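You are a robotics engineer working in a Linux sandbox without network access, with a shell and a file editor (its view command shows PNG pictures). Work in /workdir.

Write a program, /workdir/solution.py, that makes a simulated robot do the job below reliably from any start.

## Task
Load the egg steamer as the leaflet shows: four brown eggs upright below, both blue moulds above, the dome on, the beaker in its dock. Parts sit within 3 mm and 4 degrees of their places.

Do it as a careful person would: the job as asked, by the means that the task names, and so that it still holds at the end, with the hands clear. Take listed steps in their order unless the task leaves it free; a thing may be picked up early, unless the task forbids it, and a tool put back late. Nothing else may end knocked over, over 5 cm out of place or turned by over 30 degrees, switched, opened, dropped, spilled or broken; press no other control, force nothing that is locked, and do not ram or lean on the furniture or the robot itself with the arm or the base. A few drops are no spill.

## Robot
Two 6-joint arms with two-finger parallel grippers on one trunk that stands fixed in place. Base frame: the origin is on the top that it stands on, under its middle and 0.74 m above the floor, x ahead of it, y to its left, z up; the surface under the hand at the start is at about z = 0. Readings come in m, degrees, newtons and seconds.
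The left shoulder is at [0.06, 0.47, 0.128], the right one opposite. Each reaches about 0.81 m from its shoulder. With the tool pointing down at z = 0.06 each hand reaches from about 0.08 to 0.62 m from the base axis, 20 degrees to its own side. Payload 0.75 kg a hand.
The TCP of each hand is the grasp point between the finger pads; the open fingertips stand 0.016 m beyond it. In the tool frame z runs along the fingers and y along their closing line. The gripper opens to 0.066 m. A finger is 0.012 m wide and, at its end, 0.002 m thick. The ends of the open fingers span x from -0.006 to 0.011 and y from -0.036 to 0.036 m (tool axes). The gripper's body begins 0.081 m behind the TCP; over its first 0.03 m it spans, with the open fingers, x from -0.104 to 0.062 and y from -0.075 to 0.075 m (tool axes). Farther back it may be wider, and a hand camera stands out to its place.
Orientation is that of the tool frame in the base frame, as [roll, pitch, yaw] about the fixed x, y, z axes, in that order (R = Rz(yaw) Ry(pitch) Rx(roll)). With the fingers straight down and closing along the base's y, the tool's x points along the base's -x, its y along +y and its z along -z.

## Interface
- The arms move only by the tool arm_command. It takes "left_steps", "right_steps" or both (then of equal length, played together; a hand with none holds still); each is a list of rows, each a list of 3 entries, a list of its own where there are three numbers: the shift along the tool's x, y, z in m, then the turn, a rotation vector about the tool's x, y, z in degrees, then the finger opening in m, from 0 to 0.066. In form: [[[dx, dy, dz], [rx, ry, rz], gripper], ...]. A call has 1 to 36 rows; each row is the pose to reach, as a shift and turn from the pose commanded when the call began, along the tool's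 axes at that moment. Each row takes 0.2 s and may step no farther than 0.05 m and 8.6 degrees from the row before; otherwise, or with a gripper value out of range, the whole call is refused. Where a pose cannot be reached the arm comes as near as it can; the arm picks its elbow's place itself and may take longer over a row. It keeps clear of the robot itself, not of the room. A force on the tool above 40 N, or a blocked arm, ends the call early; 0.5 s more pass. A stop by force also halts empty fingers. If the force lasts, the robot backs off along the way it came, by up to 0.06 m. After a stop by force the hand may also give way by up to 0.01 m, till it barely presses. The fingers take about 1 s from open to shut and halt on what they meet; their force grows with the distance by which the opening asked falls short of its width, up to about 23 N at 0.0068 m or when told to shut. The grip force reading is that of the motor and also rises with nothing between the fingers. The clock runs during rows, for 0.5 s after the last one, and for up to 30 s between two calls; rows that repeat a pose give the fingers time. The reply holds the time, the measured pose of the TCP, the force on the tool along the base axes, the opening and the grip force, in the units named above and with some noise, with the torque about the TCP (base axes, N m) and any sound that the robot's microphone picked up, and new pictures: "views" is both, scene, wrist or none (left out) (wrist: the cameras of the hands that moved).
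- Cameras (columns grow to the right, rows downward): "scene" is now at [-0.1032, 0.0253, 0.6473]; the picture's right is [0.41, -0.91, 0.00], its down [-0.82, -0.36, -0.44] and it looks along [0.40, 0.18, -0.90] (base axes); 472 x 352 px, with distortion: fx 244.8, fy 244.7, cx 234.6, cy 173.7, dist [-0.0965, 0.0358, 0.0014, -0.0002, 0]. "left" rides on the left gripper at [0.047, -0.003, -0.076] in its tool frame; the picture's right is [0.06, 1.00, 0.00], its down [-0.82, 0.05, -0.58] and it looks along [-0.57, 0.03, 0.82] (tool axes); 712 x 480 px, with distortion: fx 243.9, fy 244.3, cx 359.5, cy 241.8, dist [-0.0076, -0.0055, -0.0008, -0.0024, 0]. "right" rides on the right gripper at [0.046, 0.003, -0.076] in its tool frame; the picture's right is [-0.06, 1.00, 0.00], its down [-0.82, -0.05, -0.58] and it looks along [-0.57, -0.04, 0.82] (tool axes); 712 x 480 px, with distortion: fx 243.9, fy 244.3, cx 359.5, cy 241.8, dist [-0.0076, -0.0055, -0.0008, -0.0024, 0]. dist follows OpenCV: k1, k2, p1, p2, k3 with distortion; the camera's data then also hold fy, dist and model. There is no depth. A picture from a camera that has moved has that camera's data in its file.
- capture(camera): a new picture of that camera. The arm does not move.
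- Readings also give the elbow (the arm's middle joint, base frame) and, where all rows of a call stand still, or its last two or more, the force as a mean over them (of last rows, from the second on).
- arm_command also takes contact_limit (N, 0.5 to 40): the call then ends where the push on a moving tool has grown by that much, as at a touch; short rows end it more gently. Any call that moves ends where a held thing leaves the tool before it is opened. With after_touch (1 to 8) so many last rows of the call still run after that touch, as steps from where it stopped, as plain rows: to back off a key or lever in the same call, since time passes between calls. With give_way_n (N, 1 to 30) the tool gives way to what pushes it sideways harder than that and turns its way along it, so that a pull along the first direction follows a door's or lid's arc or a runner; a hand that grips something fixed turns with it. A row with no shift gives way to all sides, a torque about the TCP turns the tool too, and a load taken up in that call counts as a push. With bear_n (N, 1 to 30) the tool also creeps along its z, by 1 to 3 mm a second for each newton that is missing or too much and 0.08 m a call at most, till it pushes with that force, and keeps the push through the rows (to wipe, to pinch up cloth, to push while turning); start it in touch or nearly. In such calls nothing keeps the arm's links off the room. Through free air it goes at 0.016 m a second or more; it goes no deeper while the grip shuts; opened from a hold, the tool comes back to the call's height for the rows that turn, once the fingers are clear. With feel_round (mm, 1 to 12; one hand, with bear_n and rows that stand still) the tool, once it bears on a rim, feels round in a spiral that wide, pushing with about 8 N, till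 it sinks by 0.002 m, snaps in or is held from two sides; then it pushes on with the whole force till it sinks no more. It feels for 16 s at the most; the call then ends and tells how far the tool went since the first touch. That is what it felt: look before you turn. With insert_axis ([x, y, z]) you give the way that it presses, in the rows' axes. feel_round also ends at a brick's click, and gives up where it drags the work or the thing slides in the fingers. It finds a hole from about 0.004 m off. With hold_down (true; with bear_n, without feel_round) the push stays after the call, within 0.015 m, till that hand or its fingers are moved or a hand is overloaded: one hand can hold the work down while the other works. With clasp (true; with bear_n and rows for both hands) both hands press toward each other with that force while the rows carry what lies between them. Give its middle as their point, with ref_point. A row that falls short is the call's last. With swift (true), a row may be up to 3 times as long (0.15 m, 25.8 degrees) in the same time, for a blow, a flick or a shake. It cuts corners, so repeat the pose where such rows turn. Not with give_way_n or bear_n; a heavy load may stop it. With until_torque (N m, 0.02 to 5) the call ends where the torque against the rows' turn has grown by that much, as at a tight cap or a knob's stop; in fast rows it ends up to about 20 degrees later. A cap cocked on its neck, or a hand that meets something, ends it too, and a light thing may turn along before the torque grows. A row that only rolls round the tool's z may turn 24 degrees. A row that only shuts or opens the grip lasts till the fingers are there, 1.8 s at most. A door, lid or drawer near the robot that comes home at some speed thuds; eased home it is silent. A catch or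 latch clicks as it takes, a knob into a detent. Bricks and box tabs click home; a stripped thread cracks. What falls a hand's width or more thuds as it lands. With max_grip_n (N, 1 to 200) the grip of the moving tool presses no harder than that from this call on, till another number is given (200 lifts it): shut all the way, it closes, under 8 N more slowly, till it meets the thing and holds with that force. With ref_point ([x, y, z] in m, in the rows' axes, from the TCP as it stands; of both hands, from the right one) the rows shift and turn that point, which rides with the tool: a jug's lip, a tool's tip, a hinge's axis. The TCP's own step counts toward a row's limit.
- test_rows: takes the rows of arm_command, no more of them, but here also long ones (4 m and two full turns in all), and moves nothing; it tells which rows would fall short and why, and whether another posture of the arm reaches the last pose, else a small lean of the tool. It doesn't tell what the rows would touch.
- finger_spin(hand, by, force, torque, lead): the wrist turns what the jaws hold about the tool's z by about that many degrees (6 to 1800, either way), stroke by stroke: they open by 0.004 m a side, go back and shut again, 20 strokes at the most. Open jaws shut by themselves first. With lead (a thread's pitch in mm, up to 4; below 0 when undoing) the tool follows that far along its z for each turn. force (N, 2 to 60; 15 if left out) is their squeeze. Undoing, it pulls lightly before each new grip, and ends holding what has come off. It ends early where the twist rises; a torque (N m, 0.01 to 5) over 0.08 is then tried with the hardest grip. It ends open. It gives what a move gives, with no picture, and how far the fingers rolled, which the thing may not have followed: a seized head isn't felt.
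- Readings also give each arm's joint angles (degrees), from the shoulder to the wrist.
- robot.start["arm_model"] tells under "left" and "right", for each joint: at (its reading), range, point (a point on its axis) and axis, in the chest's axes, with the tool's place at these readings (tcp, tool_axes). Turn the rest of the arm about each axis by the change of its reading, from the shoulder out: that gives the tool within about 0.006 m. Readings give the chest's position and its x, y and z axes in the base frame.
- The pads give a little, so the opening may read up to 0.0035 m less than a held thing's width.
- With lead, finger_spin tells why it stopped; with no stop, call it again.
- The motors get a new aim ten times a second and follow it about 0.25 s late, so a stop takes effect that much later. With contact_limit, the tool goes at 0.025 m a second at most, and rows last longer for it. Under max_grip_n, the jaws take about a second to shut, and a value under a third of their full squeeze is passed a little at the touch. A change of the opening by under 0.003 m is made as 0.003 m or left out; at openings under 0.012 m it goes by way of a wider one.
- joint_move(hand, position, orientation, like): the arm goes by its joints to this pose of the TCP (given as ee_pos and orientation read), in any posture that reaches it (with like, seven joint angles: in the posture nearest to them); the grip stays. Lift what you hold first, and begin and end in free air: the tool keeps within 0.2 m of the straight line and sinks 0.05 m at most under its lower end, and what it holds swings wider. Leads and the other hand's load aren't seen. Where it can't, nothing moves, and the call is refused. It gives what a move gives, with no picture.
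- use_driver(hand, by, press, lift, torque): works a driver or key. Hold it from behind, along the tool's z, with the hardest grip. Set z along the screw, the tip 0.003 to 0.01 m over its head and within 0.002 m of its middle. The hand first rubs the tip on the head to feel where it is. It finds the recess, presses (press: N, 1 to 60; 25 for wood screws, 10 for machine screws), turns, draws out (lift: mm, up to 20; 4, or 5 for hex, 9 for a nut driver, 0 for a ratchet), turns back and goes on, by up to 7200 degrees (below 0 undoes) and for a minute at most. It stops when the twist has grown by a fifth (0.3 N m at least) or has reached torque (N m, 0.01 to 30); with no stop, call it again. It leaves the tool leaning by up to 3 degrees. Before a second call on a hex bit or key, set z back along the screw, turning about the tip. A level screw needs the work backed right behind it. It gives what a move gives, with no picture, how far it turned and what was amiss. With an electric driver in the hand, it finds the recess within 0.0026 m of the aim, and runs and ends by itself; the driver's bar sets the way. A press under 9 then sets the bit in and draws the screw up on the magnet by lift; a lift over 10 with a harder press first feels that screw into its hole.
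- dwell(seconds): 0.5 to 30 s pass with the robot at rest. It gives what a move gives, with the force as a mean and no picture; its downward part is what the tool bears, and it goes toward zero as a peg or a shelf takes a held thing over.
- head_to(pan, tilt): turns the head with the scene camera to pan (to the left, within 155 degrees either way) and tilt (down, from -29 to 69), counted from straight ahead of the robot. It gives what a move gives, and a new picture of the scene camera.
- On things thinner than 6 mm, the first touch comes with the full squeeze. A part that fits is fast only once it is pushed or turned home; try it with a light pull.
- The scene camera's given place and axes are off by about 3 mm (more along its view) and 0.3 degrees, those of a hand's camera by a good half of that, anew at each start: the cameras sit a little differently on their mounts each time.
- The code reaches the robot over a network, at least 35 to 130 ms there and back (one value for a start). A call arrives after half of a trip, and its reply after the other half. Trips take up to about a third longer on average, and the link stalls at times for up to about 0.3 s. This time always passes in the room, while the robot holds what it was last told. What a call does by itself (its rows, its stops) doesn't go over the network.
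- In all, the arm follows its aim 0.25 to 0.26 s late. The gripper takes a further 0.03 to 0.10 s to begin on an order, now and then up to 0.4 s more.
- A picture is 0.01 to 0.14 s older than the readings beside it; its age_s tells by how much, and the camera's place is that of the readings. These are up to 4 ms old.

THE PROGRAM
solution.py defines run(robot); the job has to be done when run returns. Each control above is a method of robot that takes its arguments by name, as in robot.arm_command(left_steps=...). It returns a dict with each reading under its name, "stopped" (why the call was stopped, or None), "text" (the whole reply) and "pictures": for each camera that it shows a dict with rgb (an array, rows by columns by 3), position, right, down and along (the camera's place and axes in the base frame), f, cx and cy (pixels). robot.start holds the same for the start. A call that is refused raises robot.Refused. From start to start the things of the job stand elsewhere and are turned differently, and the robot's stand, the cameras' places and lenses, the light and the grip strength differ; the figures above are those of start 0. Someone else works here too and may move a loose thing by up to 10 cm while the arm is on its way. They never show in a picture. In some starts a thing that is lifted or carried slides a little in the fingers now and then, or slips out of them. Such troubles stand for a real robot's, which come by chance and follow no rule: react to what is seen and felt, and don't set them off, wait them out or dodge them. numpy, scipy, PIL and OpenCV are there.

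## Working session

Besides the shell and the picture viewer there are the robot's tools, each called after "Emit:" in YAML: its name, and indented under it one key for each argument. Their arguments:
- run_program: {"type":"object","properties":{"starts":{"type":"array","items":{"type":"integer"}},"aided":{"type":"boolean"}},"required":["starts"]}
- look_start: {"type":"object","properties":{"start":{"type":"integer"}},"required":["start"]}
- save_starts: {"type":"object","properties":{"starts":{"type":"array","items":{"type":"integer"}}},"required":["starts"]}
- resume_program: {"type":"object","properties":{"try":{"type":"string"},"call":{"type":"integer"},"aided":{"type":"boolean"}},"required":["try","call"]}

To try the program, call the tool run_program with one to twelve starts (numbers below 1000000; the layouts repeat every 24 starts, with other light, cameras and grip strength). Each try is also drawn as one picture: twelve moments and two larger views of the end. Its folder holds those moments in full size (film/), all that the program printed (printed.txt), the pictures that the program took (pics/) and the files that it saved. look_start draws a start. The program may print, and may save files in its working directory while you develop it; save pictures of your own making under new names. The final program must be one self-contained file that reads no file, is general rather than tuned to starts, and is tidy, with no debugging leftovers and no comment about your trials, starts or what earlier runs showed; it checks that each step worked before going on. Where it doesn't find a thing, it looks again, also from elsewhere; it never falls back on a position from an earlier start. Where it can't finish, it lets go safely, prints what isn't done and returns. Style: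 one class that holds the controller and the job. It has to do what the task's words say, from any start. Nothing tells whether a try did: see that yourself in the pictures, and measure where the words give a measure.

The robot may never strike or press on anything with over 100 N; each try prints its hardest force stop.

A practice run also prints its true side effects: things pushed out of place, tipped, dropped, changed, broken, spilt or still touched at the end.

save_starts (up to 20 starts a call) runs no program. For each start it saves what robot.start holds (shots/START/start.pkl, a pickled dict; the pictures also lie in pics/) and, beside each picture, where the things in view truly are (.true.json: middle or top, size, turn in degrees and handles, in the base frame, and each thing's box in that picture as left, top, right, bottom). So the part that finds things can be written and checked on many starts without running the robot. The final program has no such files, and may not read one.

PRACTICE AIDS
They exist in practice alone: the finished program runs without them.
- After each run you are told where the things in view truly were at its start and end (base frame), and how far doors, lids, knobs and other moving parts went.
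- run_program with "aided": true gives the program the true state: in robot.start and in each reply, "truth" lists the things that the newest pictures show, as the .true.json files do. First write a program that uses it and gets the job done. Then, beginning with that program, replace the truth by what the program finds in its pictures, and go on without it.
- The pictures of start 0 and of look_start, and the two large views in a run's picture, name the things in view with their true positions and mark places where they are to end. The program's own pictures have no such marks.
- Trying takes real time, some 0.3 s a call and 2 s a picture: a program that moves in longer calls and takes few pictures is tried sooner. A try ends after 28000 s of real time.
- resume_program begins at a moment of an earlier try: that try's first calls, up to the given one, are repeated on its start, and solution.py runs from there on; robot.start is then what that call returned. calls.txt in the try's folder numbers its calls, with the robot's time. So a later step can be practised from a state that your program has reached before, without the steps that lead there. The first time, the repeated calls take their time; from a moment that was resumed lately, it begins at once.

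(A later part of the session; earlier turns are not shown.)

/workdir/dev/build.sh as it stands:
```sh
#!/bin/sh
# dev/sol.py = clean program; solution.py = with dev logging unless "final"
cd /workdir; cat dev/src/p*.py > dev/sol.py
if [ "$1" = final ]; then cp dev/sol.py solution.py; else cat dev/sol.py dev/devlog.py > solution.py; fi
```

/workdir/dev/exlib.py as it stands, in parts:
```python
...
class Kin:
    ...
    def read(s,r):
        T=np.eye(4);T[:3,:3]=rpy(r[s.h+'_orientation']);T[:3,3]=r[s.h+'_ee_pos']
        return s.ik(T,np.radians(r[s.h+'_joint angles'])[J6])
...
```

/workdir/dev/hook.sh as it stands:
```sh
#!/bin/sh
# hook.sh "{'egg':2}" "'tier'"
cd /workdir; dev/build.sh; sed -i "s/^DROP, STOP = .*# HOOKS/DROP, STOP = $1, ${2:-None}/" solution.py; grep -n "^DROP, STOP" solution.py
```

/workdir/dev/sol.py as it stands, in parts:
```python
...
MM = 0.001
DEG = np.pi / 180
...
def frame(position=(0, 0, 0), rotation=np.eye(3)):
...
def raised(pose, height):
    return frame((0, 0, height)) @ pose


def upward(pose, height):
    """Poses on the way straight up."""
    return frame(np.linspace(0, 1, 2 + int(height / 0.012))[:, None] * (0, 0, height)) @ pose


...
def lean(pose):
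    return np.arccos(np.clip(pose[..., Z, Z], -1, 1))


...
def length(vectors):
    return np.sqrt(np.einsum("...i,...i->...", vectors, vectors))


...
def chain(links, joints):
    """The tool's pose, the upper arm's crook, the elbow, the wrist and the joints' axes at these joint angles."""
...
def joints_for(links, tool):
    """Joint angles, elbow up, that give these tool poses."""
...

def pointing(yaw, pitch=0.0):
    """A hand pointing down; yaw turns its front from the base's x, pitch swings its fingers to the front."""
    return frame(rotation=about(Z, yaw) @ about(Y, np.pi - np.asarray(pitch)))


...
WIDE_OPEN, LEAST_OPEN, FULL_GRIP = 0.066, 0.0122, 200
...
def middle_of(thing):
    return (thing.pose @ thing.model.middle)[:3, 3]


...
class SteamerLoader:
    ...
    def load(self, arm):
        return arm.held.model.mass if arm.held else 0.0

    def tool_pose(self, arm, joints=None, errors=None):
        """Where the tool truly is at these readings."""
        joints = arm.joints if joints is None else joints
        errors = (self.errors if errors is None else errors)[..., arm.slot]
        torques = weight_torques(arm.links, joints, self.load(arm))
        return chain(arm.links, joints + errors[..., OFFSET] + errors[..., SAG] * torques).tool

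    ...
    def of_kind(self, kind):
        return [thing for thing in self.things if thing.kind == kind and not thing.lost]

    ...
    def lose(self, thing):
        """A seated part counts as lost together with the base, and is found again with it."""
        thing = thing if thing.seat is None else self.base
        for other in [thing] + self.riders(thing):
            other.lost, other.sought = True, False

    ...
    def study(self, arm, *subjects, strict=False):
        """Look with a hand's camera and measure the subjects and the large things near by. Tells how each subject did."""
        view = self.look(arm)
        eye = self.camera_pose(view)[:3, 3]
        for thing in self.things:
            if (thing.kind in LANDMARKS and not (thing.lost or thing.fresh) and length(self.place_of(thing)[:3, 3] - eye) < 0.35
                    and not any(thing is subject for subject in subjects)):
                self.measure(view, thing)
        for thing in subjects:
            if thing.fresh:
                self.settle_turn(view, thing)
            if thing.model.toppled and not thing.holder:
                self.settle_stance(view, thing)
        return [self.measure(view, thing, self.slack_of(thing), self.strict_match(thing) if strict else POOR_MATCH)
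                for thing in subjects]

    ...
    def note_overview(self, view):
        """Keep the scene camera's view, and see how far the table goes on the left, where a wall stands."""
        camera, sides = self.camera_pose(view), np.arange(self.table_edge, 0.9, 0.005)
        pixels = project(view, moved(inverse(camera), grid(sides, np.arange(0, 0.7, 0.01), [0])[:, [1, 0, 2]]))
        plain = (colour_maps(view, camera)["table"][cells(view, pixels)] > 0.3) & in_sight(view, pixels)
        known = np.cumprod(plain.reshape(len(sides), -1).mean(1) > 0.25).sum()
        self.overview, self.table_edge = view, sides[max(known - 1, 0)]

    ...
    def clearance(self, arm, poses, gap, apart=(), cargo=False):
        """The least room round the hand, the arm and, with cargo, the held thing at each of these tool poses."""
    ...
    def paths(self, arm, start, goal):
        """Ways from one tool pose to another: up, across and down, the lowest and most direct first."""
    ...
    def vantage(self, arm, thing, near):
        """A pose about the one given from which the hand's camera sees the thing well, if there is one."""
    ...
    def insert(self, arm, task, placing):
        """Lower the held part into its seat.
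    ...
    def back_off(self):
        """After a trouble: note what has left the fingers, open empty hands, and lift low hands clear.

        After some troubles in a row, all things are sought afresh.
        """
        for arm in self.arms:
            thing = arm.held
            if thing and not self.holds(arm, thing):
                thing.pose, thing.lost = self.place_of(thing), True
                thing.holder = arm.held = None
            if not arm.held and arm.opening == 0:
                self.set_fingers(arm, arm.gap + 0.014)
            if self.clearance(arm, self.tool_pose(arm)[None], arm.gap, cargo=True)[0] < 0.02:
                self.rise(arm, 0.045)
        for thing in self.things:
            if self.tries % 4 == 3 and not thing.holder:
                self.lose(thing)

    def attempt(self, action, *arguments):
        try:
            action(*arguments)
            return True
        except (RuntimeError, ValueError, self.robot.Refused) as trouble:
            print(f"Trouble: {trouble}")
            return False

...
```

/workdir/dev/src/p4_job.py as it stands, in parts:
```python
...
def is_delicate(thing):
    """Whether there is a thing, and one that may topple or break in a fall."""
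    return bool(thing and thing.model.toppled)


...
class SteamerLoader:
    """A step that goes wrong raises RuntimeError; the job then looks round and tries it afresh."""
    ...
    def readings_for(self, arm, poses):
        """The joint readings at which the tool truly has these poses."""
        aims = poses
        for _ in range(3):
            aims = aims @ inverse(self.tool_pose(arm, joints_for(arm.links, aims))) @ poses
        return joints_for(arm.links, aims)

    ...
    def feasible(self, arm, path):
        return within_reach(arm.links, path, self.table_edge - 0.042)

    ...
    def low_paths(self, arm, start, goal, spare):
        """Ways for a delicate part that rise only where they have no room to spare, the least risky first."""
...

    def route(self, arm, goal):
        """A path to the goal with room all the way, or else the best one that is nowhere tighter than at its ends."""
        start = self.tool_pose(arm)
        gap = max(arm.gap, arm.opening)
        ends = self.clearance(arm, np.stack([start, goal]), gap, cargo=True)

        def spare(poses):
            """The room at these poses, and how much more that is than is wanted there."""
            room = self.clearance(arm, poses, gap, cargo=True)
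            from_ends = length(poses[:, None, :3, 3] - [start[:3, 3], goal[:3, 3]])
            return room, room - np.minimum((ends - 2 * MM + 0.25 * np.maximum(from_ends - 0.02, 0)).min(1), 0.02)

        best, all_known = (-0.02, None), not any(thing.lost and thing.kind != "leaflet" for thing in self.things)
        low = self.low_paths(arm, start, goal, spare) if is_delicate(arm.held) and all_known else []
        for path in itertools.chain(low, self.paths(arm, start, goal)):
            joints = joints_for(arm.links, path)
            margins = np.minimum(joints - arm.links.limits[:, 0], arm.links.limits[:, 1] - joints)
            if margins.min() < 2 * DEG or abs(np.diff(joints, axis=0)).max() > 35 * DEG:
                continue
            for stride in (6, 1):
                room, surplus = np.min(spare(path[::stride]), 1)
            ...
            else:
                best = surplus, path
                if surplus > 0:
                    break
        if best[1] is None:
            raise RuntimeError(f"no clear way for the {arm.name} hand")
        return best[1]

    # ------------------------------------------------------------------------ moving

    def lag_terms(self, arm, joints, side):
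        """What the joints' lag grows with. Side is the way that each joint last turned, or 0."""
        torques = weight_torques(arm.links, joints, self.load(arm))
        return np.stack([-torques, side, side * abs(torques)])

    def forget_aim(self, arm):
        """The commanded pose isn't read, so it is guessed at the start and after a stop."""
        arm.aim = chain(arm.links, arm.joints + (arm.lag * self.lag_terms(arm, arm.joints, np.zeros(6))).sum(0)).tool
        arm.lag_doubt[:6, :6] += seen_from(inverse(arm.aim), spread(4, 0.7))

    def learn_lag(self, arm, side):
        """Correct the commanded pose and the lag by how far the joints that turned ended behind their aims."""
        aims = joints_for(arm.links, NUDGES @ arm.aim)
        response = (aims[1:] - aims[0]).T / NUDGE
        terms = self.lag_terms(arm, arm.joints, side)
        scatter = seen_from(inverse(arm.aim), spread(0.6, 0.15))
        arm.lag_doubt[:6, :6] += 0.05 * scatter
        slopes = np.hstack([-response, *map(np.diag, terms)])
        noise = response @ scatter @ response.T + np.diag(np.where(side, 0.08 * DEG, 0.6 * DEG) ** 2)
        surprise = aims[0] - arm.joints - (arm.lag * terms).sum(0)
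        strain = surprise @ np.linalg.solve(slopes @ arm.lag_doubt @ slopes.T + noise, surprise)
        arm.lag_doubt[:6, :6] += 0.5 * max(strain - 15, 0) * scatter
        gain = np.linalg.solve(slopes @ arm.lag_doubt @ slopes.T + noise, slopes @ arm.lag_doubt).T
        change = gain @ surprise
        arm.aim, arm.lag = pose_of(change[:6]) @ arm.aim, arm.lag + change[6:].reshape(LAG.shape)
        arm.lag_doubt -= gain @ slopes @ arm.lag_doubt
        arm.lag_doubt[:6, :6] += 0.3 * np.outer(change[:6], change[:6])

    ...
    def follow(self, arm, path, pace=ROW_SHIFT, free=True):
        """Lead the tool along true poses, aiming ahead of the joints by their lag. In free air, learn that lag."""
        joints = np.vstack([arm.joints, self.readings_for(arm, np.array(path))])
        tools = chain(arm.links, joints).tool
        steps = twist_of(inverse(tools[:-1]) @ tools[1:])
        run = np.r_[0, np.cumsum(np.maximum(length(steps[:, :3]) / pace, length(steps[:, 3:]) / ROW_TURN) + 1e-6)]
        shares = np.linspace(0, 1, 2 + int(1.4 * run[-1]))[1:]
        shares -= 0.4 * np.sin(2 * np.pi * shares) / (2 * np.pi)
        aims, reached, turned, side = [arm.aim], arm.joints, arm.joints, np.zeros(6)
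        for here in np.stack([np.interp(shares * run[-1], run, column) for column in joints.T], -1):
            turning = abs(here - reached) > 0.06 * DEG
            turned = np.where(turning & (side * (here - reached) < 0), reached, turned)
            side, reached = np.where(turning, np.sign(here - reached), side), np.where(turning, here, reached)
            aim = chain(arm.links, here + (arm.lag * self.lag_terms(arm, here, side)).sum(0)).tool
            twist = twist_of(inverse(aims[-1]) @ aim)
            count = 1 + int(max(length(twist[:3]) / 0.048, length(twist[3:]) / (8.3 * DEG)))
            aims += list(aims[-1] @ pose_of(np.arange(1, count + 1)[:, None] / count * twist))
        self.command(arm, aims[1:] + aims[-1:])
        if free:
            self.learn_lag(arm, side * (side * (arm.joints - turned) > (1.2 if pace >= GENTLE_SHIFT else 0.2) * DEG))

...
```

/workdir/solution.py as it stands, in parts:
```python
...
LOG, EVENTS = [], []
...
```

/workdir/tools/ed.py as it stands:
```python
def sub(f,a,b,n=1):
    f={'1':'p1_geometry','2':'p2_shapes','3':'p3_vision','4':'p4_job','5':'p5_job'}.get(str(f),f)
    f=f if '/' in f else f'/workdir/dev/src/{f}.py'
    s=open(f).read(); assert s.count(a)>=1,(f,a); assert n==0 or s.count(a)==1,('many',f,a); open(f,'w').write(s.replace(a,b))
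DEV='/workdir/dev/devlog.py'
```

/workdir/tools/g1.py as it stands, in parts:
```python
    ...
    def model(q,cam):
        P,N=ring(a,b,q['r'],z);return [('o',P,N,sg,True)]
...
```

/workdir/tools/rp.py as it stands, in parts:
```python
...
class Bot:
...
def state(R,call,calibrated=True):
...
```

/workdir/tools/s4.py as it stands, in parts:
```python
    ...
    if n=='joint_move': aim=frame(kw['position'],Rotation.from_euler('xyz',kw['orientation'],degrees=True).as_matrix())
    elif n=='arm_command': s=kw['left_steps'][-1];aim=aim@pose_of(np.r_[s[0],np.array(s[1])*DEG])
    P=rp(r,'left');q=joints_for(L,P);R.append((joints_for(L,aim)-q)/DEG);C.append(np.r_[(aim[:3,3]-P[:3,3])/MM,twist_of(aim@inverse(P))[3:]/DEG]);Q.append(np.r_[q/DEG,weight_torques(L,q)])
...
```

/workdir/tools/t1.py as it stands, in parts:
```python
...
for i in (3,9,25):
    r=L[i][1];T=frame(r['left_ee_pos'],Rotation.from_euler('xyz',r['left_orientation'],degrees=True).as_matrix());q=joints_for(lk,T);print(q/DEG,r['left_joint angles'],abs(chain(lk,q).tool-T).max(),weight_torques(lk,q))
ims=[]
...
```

```bash
cd /workdir; ALL=2 C=150 tools/tr.sh 036_start56 107 | grep -v "search\|see " | head -24; grep -n "^MAST\|^TURRET" -A2 dev/src/p2_shapes.py; cat > /tmp/s35.py <<'EOF'
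import sys; sys.path.insert(0,'/workdir/tools')
from rp import *
R=load('036_start56')
j,v=state(R,108)
j.note_overview(v)
arm=j.arms[0];arm.opening=WIDE_OPEN
print(arm.joints/DEG,arm.links.limits.T/DEG,j.table_edge)
start=j.tool_pose(arm);goal=arm.rest
print('ends',j.clearance(arm,np.stack([start,goal]),.066))
for i,path in enumerate(j.paths(arm,start,goal)):
    q=joints_for(arm.links,path);m=np.minimum(q-arm.links.limits[:,0],arm.links.limits[:,1]-q)
    c=j.clearance(arm,path,.066)
    if i<8: print(len(path),(m.min(0)/DEG).round(),(abs(np.diff(q,axis=0)).max(0)/DEG).round(),round(c.min()*1e3,1),c.argmin(),path[c.argmin(),:3,3].round(3))
EOF
python /tmp/s35.py
```

```text
[107 t246] move l [54.1 81.5 124.3] miss [-0. -0.5 -0.2] [-0.2 0.1 0.1] F [-0.2, -0.7, -3.9]
[108 t246] TROUBLE no clear way for the left hand
[109 t274] move l [54.1 81. 169.1] miss [0.4 -0.1 -0.] [-0.1 0. 0.3] F [-0.5, -0.7, -4.0]
[110 t274] TROUBLE no clear way for the left hand
[111 t277] move l [54.5 80.9 214.] miss [0.6 -0.1 -0.4] [-0.2 -0.1 0.2] F [-0.2, -1.4, -3.8]
[112 t277] TROUBLE no clear way for the left hand
[113 t280] move l [55.1 80.8 258.7] miss [-0.7 -0.3 0.3] [0.2 0.2 -0.1] F [0.1, -0.3, -2.6]
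[114 t280] TROUBLE no clear way for the left hand
[115 t282] move l [54.4 80.5 304.] miss [-0.2 0.4 -0.4] [-0. 0.2 0.2] F [0.7, -1.0, -3.7]
[116 t282] TROUBLE no clear way for the left hand
[118 t312] move l [54.1 80.9 348.6] miss [0.7 0.8 -35.1] [-0.3 -0. 0.1] F [-0.2, -0.2, -1.9]
[119 t312] TROUBLE no clear way for the left hand
[119 t312] move l [55.1 81.6 358.5] miss [0. 0. -45.] [0. 0. 0.] F None
[119 t312] TROUBLE 1.5158978785430297 is not a number from -1.5 to 1.5
[120 t312] TROUBLE no clear way for the left hand
[120 t312] move l [55.1 81.6 358.5] miss [0. 0. -45.] [0. 0. 0.] F None
[120 t312] TROUBLE 1.5158980362553407 is not a number from -1.5 to 1.5
[121 t312] TROUBLE no clear way for the left hand
[121 t312] move l [55.1 81.5 358.5] miss [0. 0. -45.] [0. 0. 0.] F None
[121 t312] TROUBLE 1.5158981685446875 is not a number from -1.5 to 1.5
[122 t312] TROUBLE no clear way for the left hand
[122 t312] move l [55. 81.5 358.5] miss [0. 0. -45.] [0. 0. 0.] F None
[122 t312] TROUBLE 1.5158983374524584 is not a number from -1.5 to 1.5
[123 t312] TROUBLE no clear way for the left hand
200:MAST = np.array([solid(disc(53), 0, 40), solid(disc(42), 40, 85), solid(disc(32), 85, 200, at=(-10, 0)),
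201-                 solid(disc(34), 200, 400, at=(-35, 0)), solid(disc(38), 400, 600, at=(-80, 0)),
202-                 solid(disc(90), 580, 800, at=(-130, 0))])
203:TURRET = np.array([solid(disc(104), 0, 25), solid(disc(68), 25, 165), solid((70, 50, 10), 0, 65, at=(-140, 0))])
204-
205-
[-118.79   10.75  117.96   67.99   71.    144.07] [[-175. -104.    2. -175. -105. -175.]
 [ 175.   70.  178.  175.  126.  175.]] 0.7141000000000001
ends [0.01 0.03]
47 [ 58.  57.  54. 109.  25.  -5.] [  8.   4.   3.   5.   3. 356.] 11.3 2 [0.05 0.08 0.15]
70 [ 58.  59.  61. 109.  -2.   7.] [3. 2. 2. 3. 5. 4.] -9.8 25 [0.1  0.16 0.27]
36 [ 58.  55.  37. 109.  26.  -4.] [  8.   4.   4.   6.   5. 352.] 11.5 0 [0.05 0.08 0.12]
58 [ 58.  56.  60. 109.  15.  31.] [3. 2. 2. 4. 4. 4.] -24.0 14 [0.1  0.17 0.16]
49 [ 58.  58.  58. 109.  22.  -4.] [  8.   4.   3.   5.   3. 356.] 11.3 2 [0.05 0.08 0.15]
72 [ 58.  59.  61. 109.  -6.   4.] [3. 2. 3. 3. 5. 4.] -17.6 25 [0.09 0.15 0.29]
38 [ 58.  55.  41. 109.  22.  -2.] [  8.   4.   4.   6.   4. 353.] 11.3 2 [0.05 0.08 0.14]
60 [ 58.  57.  61. 109.  12.  28.] [3. 2. 2. 4. 4. 4.] -24.0 15 [0.1  0.17 0.18]
```

```bash
cd /workdir; cat > /tmp/s36.py <<'EOF'
import sys; sys.path.insert(0,'/workdir/tools')
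from rp import *
R=load('036_start56')
for c in (115,118):
    n,kw,r=R.LOG[c];print(n,np.round(kw['left_steps'][-1][0],3),np.round(kw['left_steps'][-1][1],1),r['stopped'],r['left_joint angles'],r['text'][:260].replace('\n',' '))
for e in R.EV:
    if e['ev']=='move' and e['call'] in(115,118): print(e['call'],e['want']/DEG,e['joints']/DEG,e['aim'][:3,3]*1e3,e['before'][1][:3,3]*1e3)
import glob,os
S=[]
for d in sorted(glob.glob('/workdir/runs/034*')):
    R=load(os.path.basename(d))
    S+=[(abs(e['want']-e['joints']).max()/DEG,os.path.basename(d),e['call']) for e in R.EV if e['ev']=='move']
print([(round(a,1),b[-2:],c) for a,b,c in sorted(S)[::-1][:12]],len(S))
EOF
python /tmp/s36.py
```

```text
arm_command [ 0.   -0.04 -0.02] [ 0.  -0.2 -0. ] None [118.7, -1.8, 0.0, 96.8, -62.4, 86.9, -174.2] t: 282.0 left_ee_pos: [0.0465, 0.0768, 0.3108] left_orientation: [-117.7, -1.6, -118.6] left_force: [0.7, -1.0, -3.7] left_torque: [-0.01, 0.12, -0.13] left_finger_gap: 0.066 left_finger_force: 0.1 left_joint angles: [118.7, -1.8, 0.0, 96.8, -62.4, 86.9, -174.
arm_command [0. 0. 0.] [ 0.3  0.  56. ] None [118.7, -2.1, 0.0, 95.4, -62.5, 87.8, -175.4] t: 311.5 left_ee_pos: [0.0474, 0.0778, 0.3208] left_orientation: [-117.5, -1.9, -118.4] left_force: [-0.2, -0.2, -1.9] left_torque: [-0.02, 0.05, -0.12] left_finger_gap: 0.066 left_finger_force: 0.1 left_joint angles: [118.7, -2.1, 0.0, 95.4, -62.5, 87.8, -175
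115 [-118.68   -1.77   96.76   62.61   86.93  174.28] [-118.7    -1.75   96.72   62.45   87.04  174.14] [ 48.25  78.89 323.28] [ 47.38  76.88 277.36]
118 [-118.7    -1.85   88.23   62.54   91.35 -178.42] [-118.7    -2.09   95.32   62.58   87.9   175.31] [ 819.88 1980.22 -176.57] [ 48.25  78.89 323.28]
[(np.float64(1.4), '63', 84), (np.float64(1.3), '51', 165), (np.float64(1.2), '60', 124), (np.float64(1.2), '60', 195), (np.float64(1.2), '61', 168), (np.float64(1.2), '60', 282), (np.float64(1.2), '50', 116), (np.float64(1.1), '55', 219), (np.float64(1.1), '51', 167), (np.float64(1.0), '56', 18), (np.float64(1.0), '53', 2), (np.float64(0.9), '55', 69)] 1781
```

```bash
cd /workdir; cat > /tmp/e38.py <<'EOF'
import sys; sys.path.insert(0,'/workdir/tools')
from ed import *
s=open('/workdir/dev/src/p4_job.py').read()
a=s.index('        best, all_known = (-0.02, None)');b=s.index('    # ------------------------------------------------------------------------ moving')
new='''        def roomiest(paths):
            best = -0.02, None
            for path in paths:
                for stride in (6, 1):
                    room, surplus = np.min(spare(path[::stride]), 1)
                    if surplus <= best[0] or room < min(ends.min() - 3 * MM, 5 * MM):
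                        break
                else:
                    best = surplus, path
                    if surplus > 0:
                        break
            return best[1]

        all_known = not any(thing.lost and thing.kind != "leaflet" for thing in self.things)
        low = self.low_paths(arm, start, goal, spare) if is_delicate(arm.held) and all_known else []
        for paths in (itertools.chain(low, self.paths(arm, start, goal)), self.detours(arm, start, goal)):
            found = roomiest(path for path in paths if within_limits(arm.links, path))
            if found is not None:
                return found
        raise RuntimeError(f"no clear way for the {arm.name} hand")

'''
open('/workdir/dev/src/p4_job.py','w').write(s[:a]+new+s[b:])
sub(4,'''    def route(self, arm, goal):''','''    def detours(self, arm, start, goal):
        """Ways that run straight in the joints' angles, through a posture picked by chance."""
        for scatter in np.linspace(0, 25 * DEG, 150):
            up, down = (self.feasible(arm, upward(end, self.random.uniform(0, 0.08))) for end in (start, goal))
            first, last = joints_for(arm.links, np.stack([up[-1], down[-1]]))
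            via = self.random.normal(first + self.random.random(6) * (last - first), scatter)
            legs = [np.linspace(*leg, 2 + int(length(leg[1] - leg[0]) / (3 * DEG))) for leg in ((first, via), (via, last))]
            yield np.concatenate([up, chain(arm.links, np.vstack(legs)).tool, down[::-1]])

    def route(self, arm, goal):''')
sub(1,'''def pointing(yaw, pitch=0.0):''','''def within_limits(links, path):
    """Whether the joints can follow a path without a jump and keep off the ends of their ranges."""
    joints = joints_for(links, path)
    margins = np.minimum(joints - links.limits[:, 0], links.limits[:, 1] - joints)
    return (margins > np.minimum(margins[0], 6 * DEG) - DEG).all() and abs(np.diff(joints, axis=0)).max() < 35 * DEG


def pointing(yaw, pitch=0.0):''')
sub(4,'''        joints = np.vstack([arm.joints, self.readings_for(arm, np.array(path))])
''','''        if not within_limits(arm.links, np.array([self.tool_pose(arm), *path])):
            raise RuntimeError(f"a joint of the {arm.name} arm would run into its limit")
        joints = np.vstack([arm.joints, self.readings_for(arm, np.array(path))])
''')
sub(4,'''        surprise = aims[0] - arm.joints - (arm.lag * terms).sum(0)
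''','''        surprise = aims[0] - arm.joints - (arm.lag * terms).sum(0)
        if abs(surprise).max() > 10 * DEG:
            self.forget_aim(arm)
            raise RuntimeError(f"the {arm.name} arm fell short of its aim")
''')
sub(5,'''            if self.clearance(arm, self.tool_pose(arm)[None], arm.gap, cargo=True)[0] < 0.02:
''','''            tool = self.tool_pose(arm)
            if tool[Z, 3] < arm.rest[Z, 3] and self.clearance(arm, tool[None], arm.gap, cargo=True)[0] < 0.02:
''')
EOF
python /tmp/e38.py; dev/hook.sh "{'egg':2,'ends':1,'skip':('pan',)}" "'tier'"; cat >> /tmp/s35.py <<'EOF'
import time
for k in range(4):
    t0=time.time();p=j.route(arm,goal);print(len(p),(j.clearance(arm,p,.066)*1e3).round()[::8],(180-lean(p)/DEG).round()[::8],time.time()-t0)
EOF
python /tmp/s35.py | tail -4; python - <<'EOF'
import sys; sys.path.insert(0,'/workdir/tools')
from rp import *
import glob,os
S=[];M=[]
for d in sorted(glob.glob('/workdir/runs/03[346]*')):
    R=load(os.path.basename(d));j=SteamerLoader(Bot(R));L=j.arms[0].links.limits
    for e in R.EV:
        if e['ev']=='move':
            m=np.minimum(e['joints']-L[:,0],L[:,1]-e['joints'])/DEG;M.append((round(m.min()),int(m.argmin()),os.path.basename(d)[1:],e['call']))
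print(sorted(M)[:24])
EOF
```

```text
1955:DROP, STOP = {'egg':2,'ends':1,'skip':('pan',)}, 'tier'
58 [12. 30. 30. 30. 30. 30. 30. 30.] [60. 54. 45. 35. 26. 17.  8.  0.] 0.1872868537902832
58 [12. 30. 30. 30. 30. 30. 30. 30.] [60. 54. 45. 35. 26. 17.  8.  0.] 0.18788957595825195
58 [12. 30. 30. 30. 30. 30. 30. 30.] [60. 54. 45. 35. 26. 17.  8.  0.] 0.1873772144317627
58 [12. 30. 30. 30. 30. 30. 30. 30.] [60. 54. 45. 35. 26. 17.  8.  0.] 0.18488359451293945
[(0, 5, '36_start56', 118), (0, 5, '36_start56', 119), (0, 5, '36_start56', 120), (0, 5, '36_start56', 121), (0, 5, '36_start56', 122), (0, 5, '36_start56', 123), (0, 5, '36_start56', 124), (0, 5, '36_start56', 125), (0, 5, '36_start56', 126), (0, 5, '36_start56', 127), (1, 5, '36_start56', 115), (8, 4, '34_start53', 261), (8, 5, '36_start56', 113), (12, 4, '33_start44', 264), (12, 4, '33_start53', 400), (13, 4, '33_start38', 266), (13, 4, '33_start54', 1), (13, 4, '34_start53', 274), (13, 4, '34_start60', 1), (14, 4, '33_start35', 203), (14, 4, '33_start41', 1), (14, 4, '33_start46', 1), (14, 4, '33_start49', 1), (14, 4, '33_start50', 1)]
```

```bash
cd /workdir; cat > /tmp/e39.py <<'EOF'
import sys; sys.path.insert(0,'/workdir/tools')
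from ed import *
sub(5,'''        for thing in self.things:
            if self.tries % 4 == 3 and not thing.holder:
                self.lose(thing)
''','''        if self.tries % 4 == 3:
            for arm in self.arms:
                if not arm.held:
                    self.attempt(self.park, arm)
            for thing in self.things:
                if not thing.holder:
                    self.lose(thing)
''')
sub(5,'After some troubles in a row, all things are sought afresh.','After some troubles in a row, empty hands are parked and all things are sought afresh.')
EOF
python /tmp/e39.py; dev/hook.sh "{'egg':2,'ends':1,'skip':('pan',)}" "'tier'"; cat >> /tmp/s35.py <<'EOF'
for th in j.of_kind('egg'):
    near = raised(frame(middle_of(th)), th.model.height / 2) @ pointing(0);goal=j.vantage(arm,th,near)
    for k in range(2):
        t0=time.time();p=j.route(arm,goal);print(goal[:3,3].round(2),len(p),(j.clearance(arm,p,.066)*1e3).round()[::8],(180-lean(p)/DEG).round()[::8],round(time.time()-t0,1))
EOF
python /tmp/s35.py | tail -8
```

```text
1959:DROP, STOP = {'egg':2,'ends':1,'skip':('pan',)}, 'tier'
[0.14 0.06 0.1 ] 104 [12. 18. 26. 30. 30. 30. 30. 30. 30. 30. 30. 30. 30.] [60. 58. 55. 51. 48. 43. 39. 35. 32. 29. 19. 10.  0.] 0.7
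[0.14 0.06 0.1 ] 91 [12. 15. 27. 30. 30. 30. 30. 30. 30. 30. 30. 30.] [60. 58. 53. 48. 43. 36. 30. 24. 18. 12.  5.  0.] 1.1
[0.3  0.08 0.09] 103 [12. 30. 30. 30. 30. 30. 30. 30. 30. 30. 30. 26. 29.] [60. 58. 54. 51. 47. 43. 38. 33. 28. 22. 16.  9.  3.] 1.2
[0.3  0.08 0.09] 98 [12. 24. 30. 30. 30. 30. 30. 30. 30. 30. 30. 30. 30.] [60. 57. 51. 46. 41. 36. 32. 30. 30. 22. 13.  4.  0.] 0.8
[0.14 0.06 0.09] 99 [12. 17. 27. 29. 30. 30. 25. 22. 23. 20. 30. 30. 30.] [60. 59. 56. 53. 51. 48. 46. 43. 40. 33. 19.  4.  0.] 1.0
[0.14 0.06 0.09] 94 [12. 15. 26. 30. 26. 21. 30. 30. 30. 30. 30. 30.] [60. 60. 60. 60. 60. 61. 52. 42. 32. 21. 10.  0.] 0.6
[0.06 0.17 0.08] 99 [12. 22. 30. 30. 30. 30. 30. 30. 30. 30. 30. 30. 30.] [60. 51. 36. 20. 15. 13. 11.  9.  7.  5.  3.  1.  0.] 0.3
[0.06 0.17 0.08] 97 [12. 17. 30. 30. 30. 30. 29. 30. 30. 30. 30. 30. 21.] [60. 58. 52. 46. 41. 36. 30. 25. 19. 13.  7.  1.  0.] 0.3
```

```bash
cd /workdir; dev/hook.sh "{'egg':2,'mould':1,'beaker':1}" None
```

```text
1959:DROP, STOP = {'egg':2,'mould':1,'beaker':1}, None
```

Emit:
run_program:
  starts: [56,62,64,65,66,67]
  aided: true

```text
start 56: the program ran to its end; ended at 772 s after 475 calls; force stops 0; side effects: none; picture: runs/037_start56/film.png
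truly, at the start (base frame, m): egg steamer base middle [0.349, 0.232, 0.031], turned -93.0 degrees; water pan middle [0.223, 0.439, 0.01], turned 93.0 degrees; egg rack middle [0.42, 0.44, 0.025], turned -90.0 degrees; brown egg middle [0.228, 0.19, 0.028], turned 94.0 degrees; brown egg middle [0.299, 0.079, 0.031], turned -90.0 degrees; brown egg middle [0.06, 0.123, 0.028], turned 8.0 degrees; brown egg middle [0.138, 0.064, 0.028], turned -22.0 degrees; upper tier middle [0.431, 0.029, 0.045], turned -89.0 degrees; blue egg bite mould middle [0.199, 0.267, 0.015], turned 5.0 degrees; blue egg bite mould middle [0.143, -0.03, 0.015], turned -171.0 degrees; steamer dome middle [0.357, 0.616, 0.034], turned 143.0 degrees; water beaker middle [0.123, 0.184, 0.03], turned -59.0 degrees; waffle iron base middle [0.382, -0.49, 0.045], turned -90.0 degrees; leaflet middle [0.619, -0.46, 0.133], turned -90.0 degrees; upper waffle plate middle [0.44, -0.305, 0.023], turned -90.0 degrees; lower waffle plate middle [0.305, -0.305, 0.006], turned -90.0 degrees
truly, at the end (base frame, m): egg steamer base middle [0.406, 0.241, 0.031], turned -94.0 degrees; water pan middle [0.408, 0.265, 0.038], turned 87.0 degrees; egg rack middle [0.407, 0.265, 0.075], turned -94.0 degrees; brown egg middle [0.434, 0.229, 0.067], turned 122.0 degrees; brown egg middle [0.38, 0.301, 0.067], turned 52.0 degrees; brown egg middle [0.374, 0.233, 0.066], turned 131.0 degrees; upper tier middle [0.408, 0.263, 0.099], turned -94.0 degrees; blue egg bite mould middle [0.411, 0.3, 0.125], turned 103.0 degrees; blue egg bite mould middle [0.405, 0.228, 0.125], turned -154.0 degrees; steamer dome middle [0.408, 0.263, 0.144], turned 86.0 degrees; water beaker middle [0.401, 0.162, 0.038], turned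 -130.0 degrees; clamp knob middle [0.21, -0.4, 0.011], turned -90.0 degrees; waffle iron base middle [0.382, -0.49, 0.045], turned -90.0 degrees; pin cap middle [0.205, -0.34, 0.009], turned -90.0 degrees; lower waffle plate middle [0.305, -0.305, 0.006], turned -90.0 degrees; drip tray middle [0.267, -0.64, 0.01], turned -90.0 degrees
Trouble: the base isn't where it was
Trouble: DEV drop
Trouble: the egg doesn't sit well
Trouble: DEV drop
Trouble: the egg can't be taken as planned
Trouble: DEV drop
Trouble: the mould doesn't sit well
Trouble: DEV drop
The steamer is loaded.
cpu 118.91682351099999 calls 476 pictures 189

start 62: the program ran to its end; ended at 915 s after 521 calls; force stops 0; side effects: none; picture: runs/037_start62/film.png
truly, at the start (base frame, m): egg steamer base middle [0.379, 0.23, 0.031], turned -93.0 degrees; water pan middle [0.259, 0.434, 0.01], turned -103.0 degrees; egg rack middle [0.416, 0.444, 0.025], turned -88.0 degrees; brown egg middle [0.128, 0.307, 0.028], turned -29.0 degrees; brown egg middle [0.165, 0.126, 0.028], turned 6.0 degrees; brown egg middle [0.259, 0.252, 0.028], turned 95.0 degrees; brown egg middle [0.079, 0.106, 0.028], turned 23.0 degrees; upper tier middle [0.409, 0.03, 0.045], turned -92.0 degrees; blue egg bite mould middle [0.23, 0.315, 0.015], turned -90.0 degrees; blue egg bite mould middle [0.194, -0.1, 0.015], turned 8.0 degrees; steamer dome middle [0.295, 0.623, 0.034], turned 89.0 degrees; water beaker middle [0.235, 0.163, 0.03], turned -97.0 degrees; waffle iron base middle [0.382, -0.49, 0.045], turned -90.0 degrees; leaflet middle [0.619, -0.46, 0.133], turned -90.0 degrees; upper waffle plate middle [0.44, -0.305, 0.023], turned -90.0 degrees; lower waffle plate middle [0.305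, -0.305, 0.006], turned -90.0 degrees
truly, at the end (base frame, m): egg steamer base middle [0.379, 0.23, 0.031], turned -93.0 degrees; egg rack middle [0.38, 0.253, 0.075], turned -93.0 degrees; brown egg middle [0.351, 0.289, 0.066], turned 65.0 degrees; brown egg middle [0.348, 0.221, 0.066], turned 112.0 degrees; brown egg middle [0.408, 0.218, 0.066], turned -3.0 degrees; upper tier middle [0.381, 0.252, 0.099], turned -93.0 degrees; blue egg bite mould middle [0.378, 0.215, 0.125], turned -82.0 degrees; blue egg bite mould middle [0.382, 0.288, 0.125], turned 31.0 degrees; steamer dome middle [0.381, 0.251, 0.144], turned 87.0 degrees; water beaker middle [0.375, 0.149, 0.038], turned -175.0 degrees; clamp knob middle [0.21, -0.4, 0.011], turned -90.0 degrees; waffle iron base middle [0.382, -0.49, 0.045], turned -90.0 degrees; pin cap middle [0.205, -0.34, 0.009], turned -90.0 degrees; drip tray middle [0.267, -0.64, 0.01], turned -90.0 degrees; lower waffle plate middle [0.305, -0.305, 0.006], turned -90.0 degrees; lamp cap middle [0.205, -0.28, 0.008], turned -90.0 degrees
Trouble: the base isn't where it was
Trouble: the egg isn't where it was
Trouble: the left arm was stopped: stopped in row 4 (left hand): the held thing left the tool; the commanded pose is now the measured one
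Trouble: DEV drop
Trouble: DEV drop
Trouble: the egg doesn't sit well
Trouble: DEV drop
Trouble: the mould doesn't sit well
Trouble: DEV drop
The steamer is loaded.
cpu 164.90084492300002 calls 522 pictures 213

start 64: the program ran to its end; ended at 966 s after 526 calls; force stops 0; side effects: none; picture: runs/037_start64/film.png
truly, at the start (base frame, m): egg steamer base middle [0.37, 0.137, 0.031], turned -92.0 degrees; water pan middle [0.243, 0.401, 0.01], turned 119.0 degrees; egg rack middle [0.418, 0.333, 0.025], turned -91.0 degrees; brown egg middle [0.066, -0.096, 0.028], turned -96.0 degrees; brown egg middle [0.224, 0.072, 0.028], turned -14.0 degrees; brown egg middle [0.165, -0.087, 0.028], turned 115.0 degrees; brown egg middle [0.312, -0.088, 0.031], turned -87.0 degrees; upper tier middle [0.424, -0.076, 0.045], turned -89.0 degrees; blue egg bite mould middle [0.143, 0.189, 0.015], turned 2.0 degrees; blue egg bite mould middle [0.244, 0.174, 0.015], turned -78.0 degrees; steamer dome middle [0.452, 0.51, 0.034], turned -77.0 degrees; water beaker middle [0.126, 0.028, 0.03], turned -175.0 degrees; wooden egg holder middle [0.277, -0.056, 0.01], turned -87.0 degrees; waffle iron top middle [0.344, -0.24, 0.012], turned -90.0 degrees; leaflet middle [0.612, 0.157, 0.133], turned -89.0 degrees; lower waffle plate middle [0.305, -0.405, 0.006], turned -90.0 degrees
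truly, at the end (base frame, m): egg steamer base middle [0.423, 0.106, 0.031], turned -94.0 degrees; egg rack middle [0.424, 0.129, 0.075], turned -93.0 degrees; brown egg middle [0.452, 0.094, 0.066], turned -3.0 degrees; brown egg middle [0.396, 0.165, 0.067], turned -18.0 degrees; brown egg middle [0.392, 0.096, 0.066], turned -98.0 degrees; brown egg middle [0.456, 0.162, 0.066], turned -71.0 degrees; upper tier middle [0.425, 0.128, 0.099], turned -94.0 degrees; blue egg bite mould middle [0.428, 0.165, 0.125], turned 109.0 degrees; blue egg bite mould middle [0.423, 0.092, 0.125], turned -70.0 degrees; steamer dome middle [0.426, 0.127, 0.144], turned -94.0 degrees; water beaker middle [0.418, 0.026, 0.038], turned 115.0 degrees; clamp knob middle [0.21, -0.5, 0.011], turned -90.0 degrees; pin cap middle [0.205, -0.44, 0.009], turned -90.0 degrees; lower waffle plate middle [0.305, -0.405, 0.006], turned -90.0 degrees; lamp cap middle [0.205, -0.38, 0.008], turned -90.0 degrees; waffle iron base middle [0.382, -0.59, 0.045], turned -90.0 degrees
Trouble: the base isn't where it was
Trouble: DEV drop
Trouble: the egg can't be taken as planned
Trouble: the egg isn't where it was
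Trouble: DEV drop
Trouble: the egg doesn't sit well
Trouble: the left arm was stopped: stopped in row 4 (left hand): the held thing left the tool; the commanded pose is now the measured one
Trouble: the egg isn't where it was
Trouble: DEV drop
Trouble: DEV drop
The steamer is loaded.
cpu 171.850042735 calls 527 pictures 203

start 65: the program ran to its end; ended at 967 s after 509 calls; force stops 1, the hardest at 58 N; side effects: none; picture: runs/037_start65/film.png
truly, at the start (base frame, m): egg steamer base middle [0.375, 0.237, 0.031], turned -94.0 degrees; water pan middle [0.239, 0.434, 0.01], turned -80.0 degrees; egg rack middle [0.424, 0.441, 0.025], turned -87.0 degrees; brown egg middle [0.111, 0.151, 0.028], turned -105.0 degrees; brown egg middle [0.312, 0.067, 0.031], turned -95.0 degrees; brown egg middle [0.072, 0.073, 0.028], turned 42.0 degrees; brown egg middle [0.038, 0.15, 0.028], turned -116.0 degrees; upper tier middle [0.467, 0.016, 0.045], turned -103.0 degrees; blue egg bite mould middle [0.115, 0.325, 0.015], turned 110.0 degrees; blue egg bite mould middle [0.096, 0.246, 0.015], turned 16.0 degrees; steamer dome middle [0.266, 0.601, 0.034], turned -7.0 degrees; water beaker middle [0.249, 0.194, 0.03], turned 80.0 degrees; waffle iron base middle [0.382, -0.49, 0.045], turned -90.0 degrees; leaflet middle [0.619, -0.46, 0.133], turned -90.0 degrees; upper waffle plate middle [0.44, -0.305, 0.023], turned -90.0 degrees; lower waffle plate middle [0.305, -0.305, 0.006], turned -90.0 degrees
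truly, at the end (base frame, m): egg steamer base middle [0.375, 0.237, 0.031], turned -94.0 degrees; egg rack middle [0.377, 0.259, 0.075], turned -94.0 degrees; brown egg middle [0.409, 0.291, 0.067], turned -153.0 degrees; brown egg middle [0.35, 0.295, 0.067], turned -62.0 degrees; brown egg middle [0.345, 0.227, 0.067], turned 113.0 degrees; upper tier middle [0.377, 0.259, 0.099], turned -94.0 degrees; blue egg bite mould middle [0.38, 0.294, 0.125], turned -14.0 degrees; blue egg bite mould middle [0.375, 0.224, 0.125], turned 37.0 degrees; steamer dome middle [0.378, 0.258, 0.144], turned -94.0 degrees; water beaker middle [0.37, 0.157, 0.038], turned -79.0 degrees; clamp knob middle [0.21, -0.4, 0.011], turned -90.0 degrees; waffle iron base middle [0.382, -0.49, 0.045], turned -90.0 degrees; pin cap middle [0.205, -0.34, 0.009], turned -90.0 degrees; drip tray middle [0.267, -0.64, 0.01], turned -90.0 degrees; lower waffle plate middle [0.305, -0.305, 0.006], turned -90.0 degrees; lamp cap middle [0.205, -0.28, 0.008], turned -90.0 degrees
Trouble: the egg isn't where it was
Trouble: DEV drop
Trouble: DEV drop
Trouble: the left arm was stopped: stopped in row 5 (left hand): the force on the tool passed its limit at 58 N (the readings are from after the stop); the commanded pose is now the measured one
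Trouble: there is no way to bring the egg to its place
Trouble: there is no way to bring the egg to its place
Trouble: there is no way to bring the egg to its place
Trouble: there is no way to bring the egg to its place
Trouble: DEV drop
Trouble: DEV drop
The steamer is loaded.
cpu 177.609137196 calls 510 pictures 206

start 66: the program ran to its end; ended at 815 s after 477 calls; force stops 0; side effects: none; picture: runs/037_start66/film.png
truly, at the start (base frame, m): egg steamer base middle [0.402, 0.297, 0.031], turned -85.0 degrees; water pan middle [0.272, 0.495, 0.01], turned 10.0 degrees; egg rack middle [0.451, 0.659, 0.025], turned -78.0 degrees; brown egg middle [0.226, 0.116, 0.031], turned -73.0 degrees; brown egg middle [0.116, 0.117, 0.028], turned -15.0 degrees; brown egg middle [0.151, 0.289, 0.028], turned 69.0 degrees; brown egg middle [0.311, 0.07, 0.031], turned -73.0 degrees; upper tier middle [0.43, 0.08, 0.045], turned -90.0 degrees; blue egg bite mould middle [0.252, 0.373, 0.015], turned -91.0 degrees; blue egg bite mould middle [0.243, 0.286, 0.015], turned 148.0 degrees; steamer dome middle [0.235, 0.674, 0.034], turned -20.0 degrees; water beaker middle [0.276, 0.209, 0.03], turned -98.0 degrees; waffle iron base middle [0.382, -0.44, 0.045], turned -90.0 degrees; overflow ring middle [0.42, -0.615, 0.005], turned -90.0 degrees; leaflet middle [0.619, -0.41, 0.133], turned -90.0 degrees; drip tray middle [0.267, -0.59, 0.01], turned -90.0 degrees
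truly, at the end (base frame, m): egg steamer base middle [0.402, 0.297, 0.031], turned -85.0 degrees; egg rack middle [0.399, 0.32, 0.075], turned -85.0 degrees; brown egg middle [0.426, 0.357, 0.067], turned -4.0 degrees; brown egg middle [0.366, 0.352, 0.066], turned -17.0 degrees; brown egg middle [0.372, 0.284, 0.066], turned -20.0 degrees; upper tier middle [0.401, 0.319, 0.099], turned -85.0 degrees; blue egg bite mould middle [0.403, 0.284, 0.125], turned -116.0 degrees; blue egg bite mould middle [0.398, 0.355, 0.125], turned 45.0 degrees; steamer dome middle [0.401, 0.318, 0.144], turned -85.0 degrees; water beaker middle [0.409, 0.217, 0.038], turned -108.0 degrees; waffle iron base middle [0.382, -0.44, 0.045], turned -90.0 degrees; clamp knob middle [0.21, -0.35, 0.011], turned -90.0 degrees; drip tray middle [0.267, -0.59, 0.01], turned -90.0 degrees; pin cap middle [0.205, -0.29, 0.009], turned -90.0 degrees; hinge pin middle [0.257, -0.685, 0.008], turned -90.0 degrees; overflow ring middle [0.42, -0.615, 0.005], turned -90.0 degrees
Trouble: DEV drop
Trouble: DEV drop
Trouble: the egg isn't where it was
Trouble: DEV drop
Trouble: the mould can't be taken as planned
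Trouble: the right arm was stopped: stopped in row 8 (right hand): the held thing left the tool; the commanded pose is now the measured one
Trouble: DEV drop
The steamer is loaded.
cpu 138.29430016700002 calls 478 pictures 183

start 67: the program ran to its end; ended at 709 s after 442 calls; force stops 0; side effects: none; picture: runs/037_start67/film.png
truly, at the start (base frame, m): egg steamer base middle [0.366, 0.128, 0.031], turned -94.0 degrees; water pan middle [0.245, 0.359, 0.01], turned -31.0 degrees; egg rack middle [0.413, 0.324, 0.025], turned -91.0 degrees; brown egg middle [0.117, 0.001, 0.028], turned -172.0 degrees; brown egg middle [0.114, 0.242, 0.028], turned -171.0 degrees; brown egg middle [0.148, -0.139, 0.028], turned -117.0 degrees; brown egg middle [0.299, -0.089, 0.031], turned -90.0 degrees; upper tier middle [0.413, -0.088, 0.045], turned -91.0 degrees; blue egg bite mould middle [0.227, 0.217, 0.015], turned -166.0 degrees; blue egg bite mould middle [0.213, 0.072, 0.015], turned 101.0 degrees; steamer dome middle [0.426, 0.503, 0.034], turned 16.0 degrees; water beaker middle [0.22, -0.198, 0.03], turned 10.0 degrees; wooden egg holder middle [0.265, -0.055, 0.01], turned -90.0 degrees; waffle iron top middle [0.344, -0.24, 0.012], turned -90.0 degrees; leaflet middle [0.605, 0.168, 0.133], turned -90.0 degrees; lower waffle plate middle [0.305, -0.405, 0.006], turned -90.0 degrees
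truly, at the end (base frame, m): egg steamer base middle [0.394, 0.096, 0.031], turned -94.0 degrees; egg rack middle [0.395, 0.118, 0.075], turned -94.0 degrees; brown egg middle [0.368, 0.154, 0.067], turned -132.0 degrees; brown egg middle [0.423, 0.082, 0.067], turned 52.0 degrees; brown egg middle [0.363, 0.086, 0.066], turned -49.0 degrees; upper tier middle [0.396, 0.118, 0.099], turned -94.0 degrees; blue egg bite mould middle [0.397, 0.153, 0.125], turned -178.0 degrees; blue egg bite mould middle [0.393, 0.082, 0.125], turned 111.0 degrees; steamer dome middle [0.396, 0.117, 0.144], turned -93.0 degrees; water beaker middle [0.389, 0.016, 0.038], turned -51.0 degrees; clamp knob middle [0.21, -0.5, 0.011], turned -90.0 degrees; pin cap middle [0.205, -0.44, 0.009], turned -90.0 degrees; lamp cap middle [0.205, -0.38, 0.008], turned -90.0 degrees; lower waffle plate middle [0.305, -0.405, 0.006], turned -90.0 degrees; waffle iron base middle [0.382, -0.59, 0.045], turned -90.0 degrees; upper waffle plate middle [0.44, -0.405, 0.023], turned -90.0 degrees
Trouble: the base isn't where it was
Trouble: DEV drop
Trouble: DEV drop
Trouble: DEV drop
Trouble: DEV drop
The steamer is loaded.
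cpu 102.629659772 calls 443 pictures 175
```

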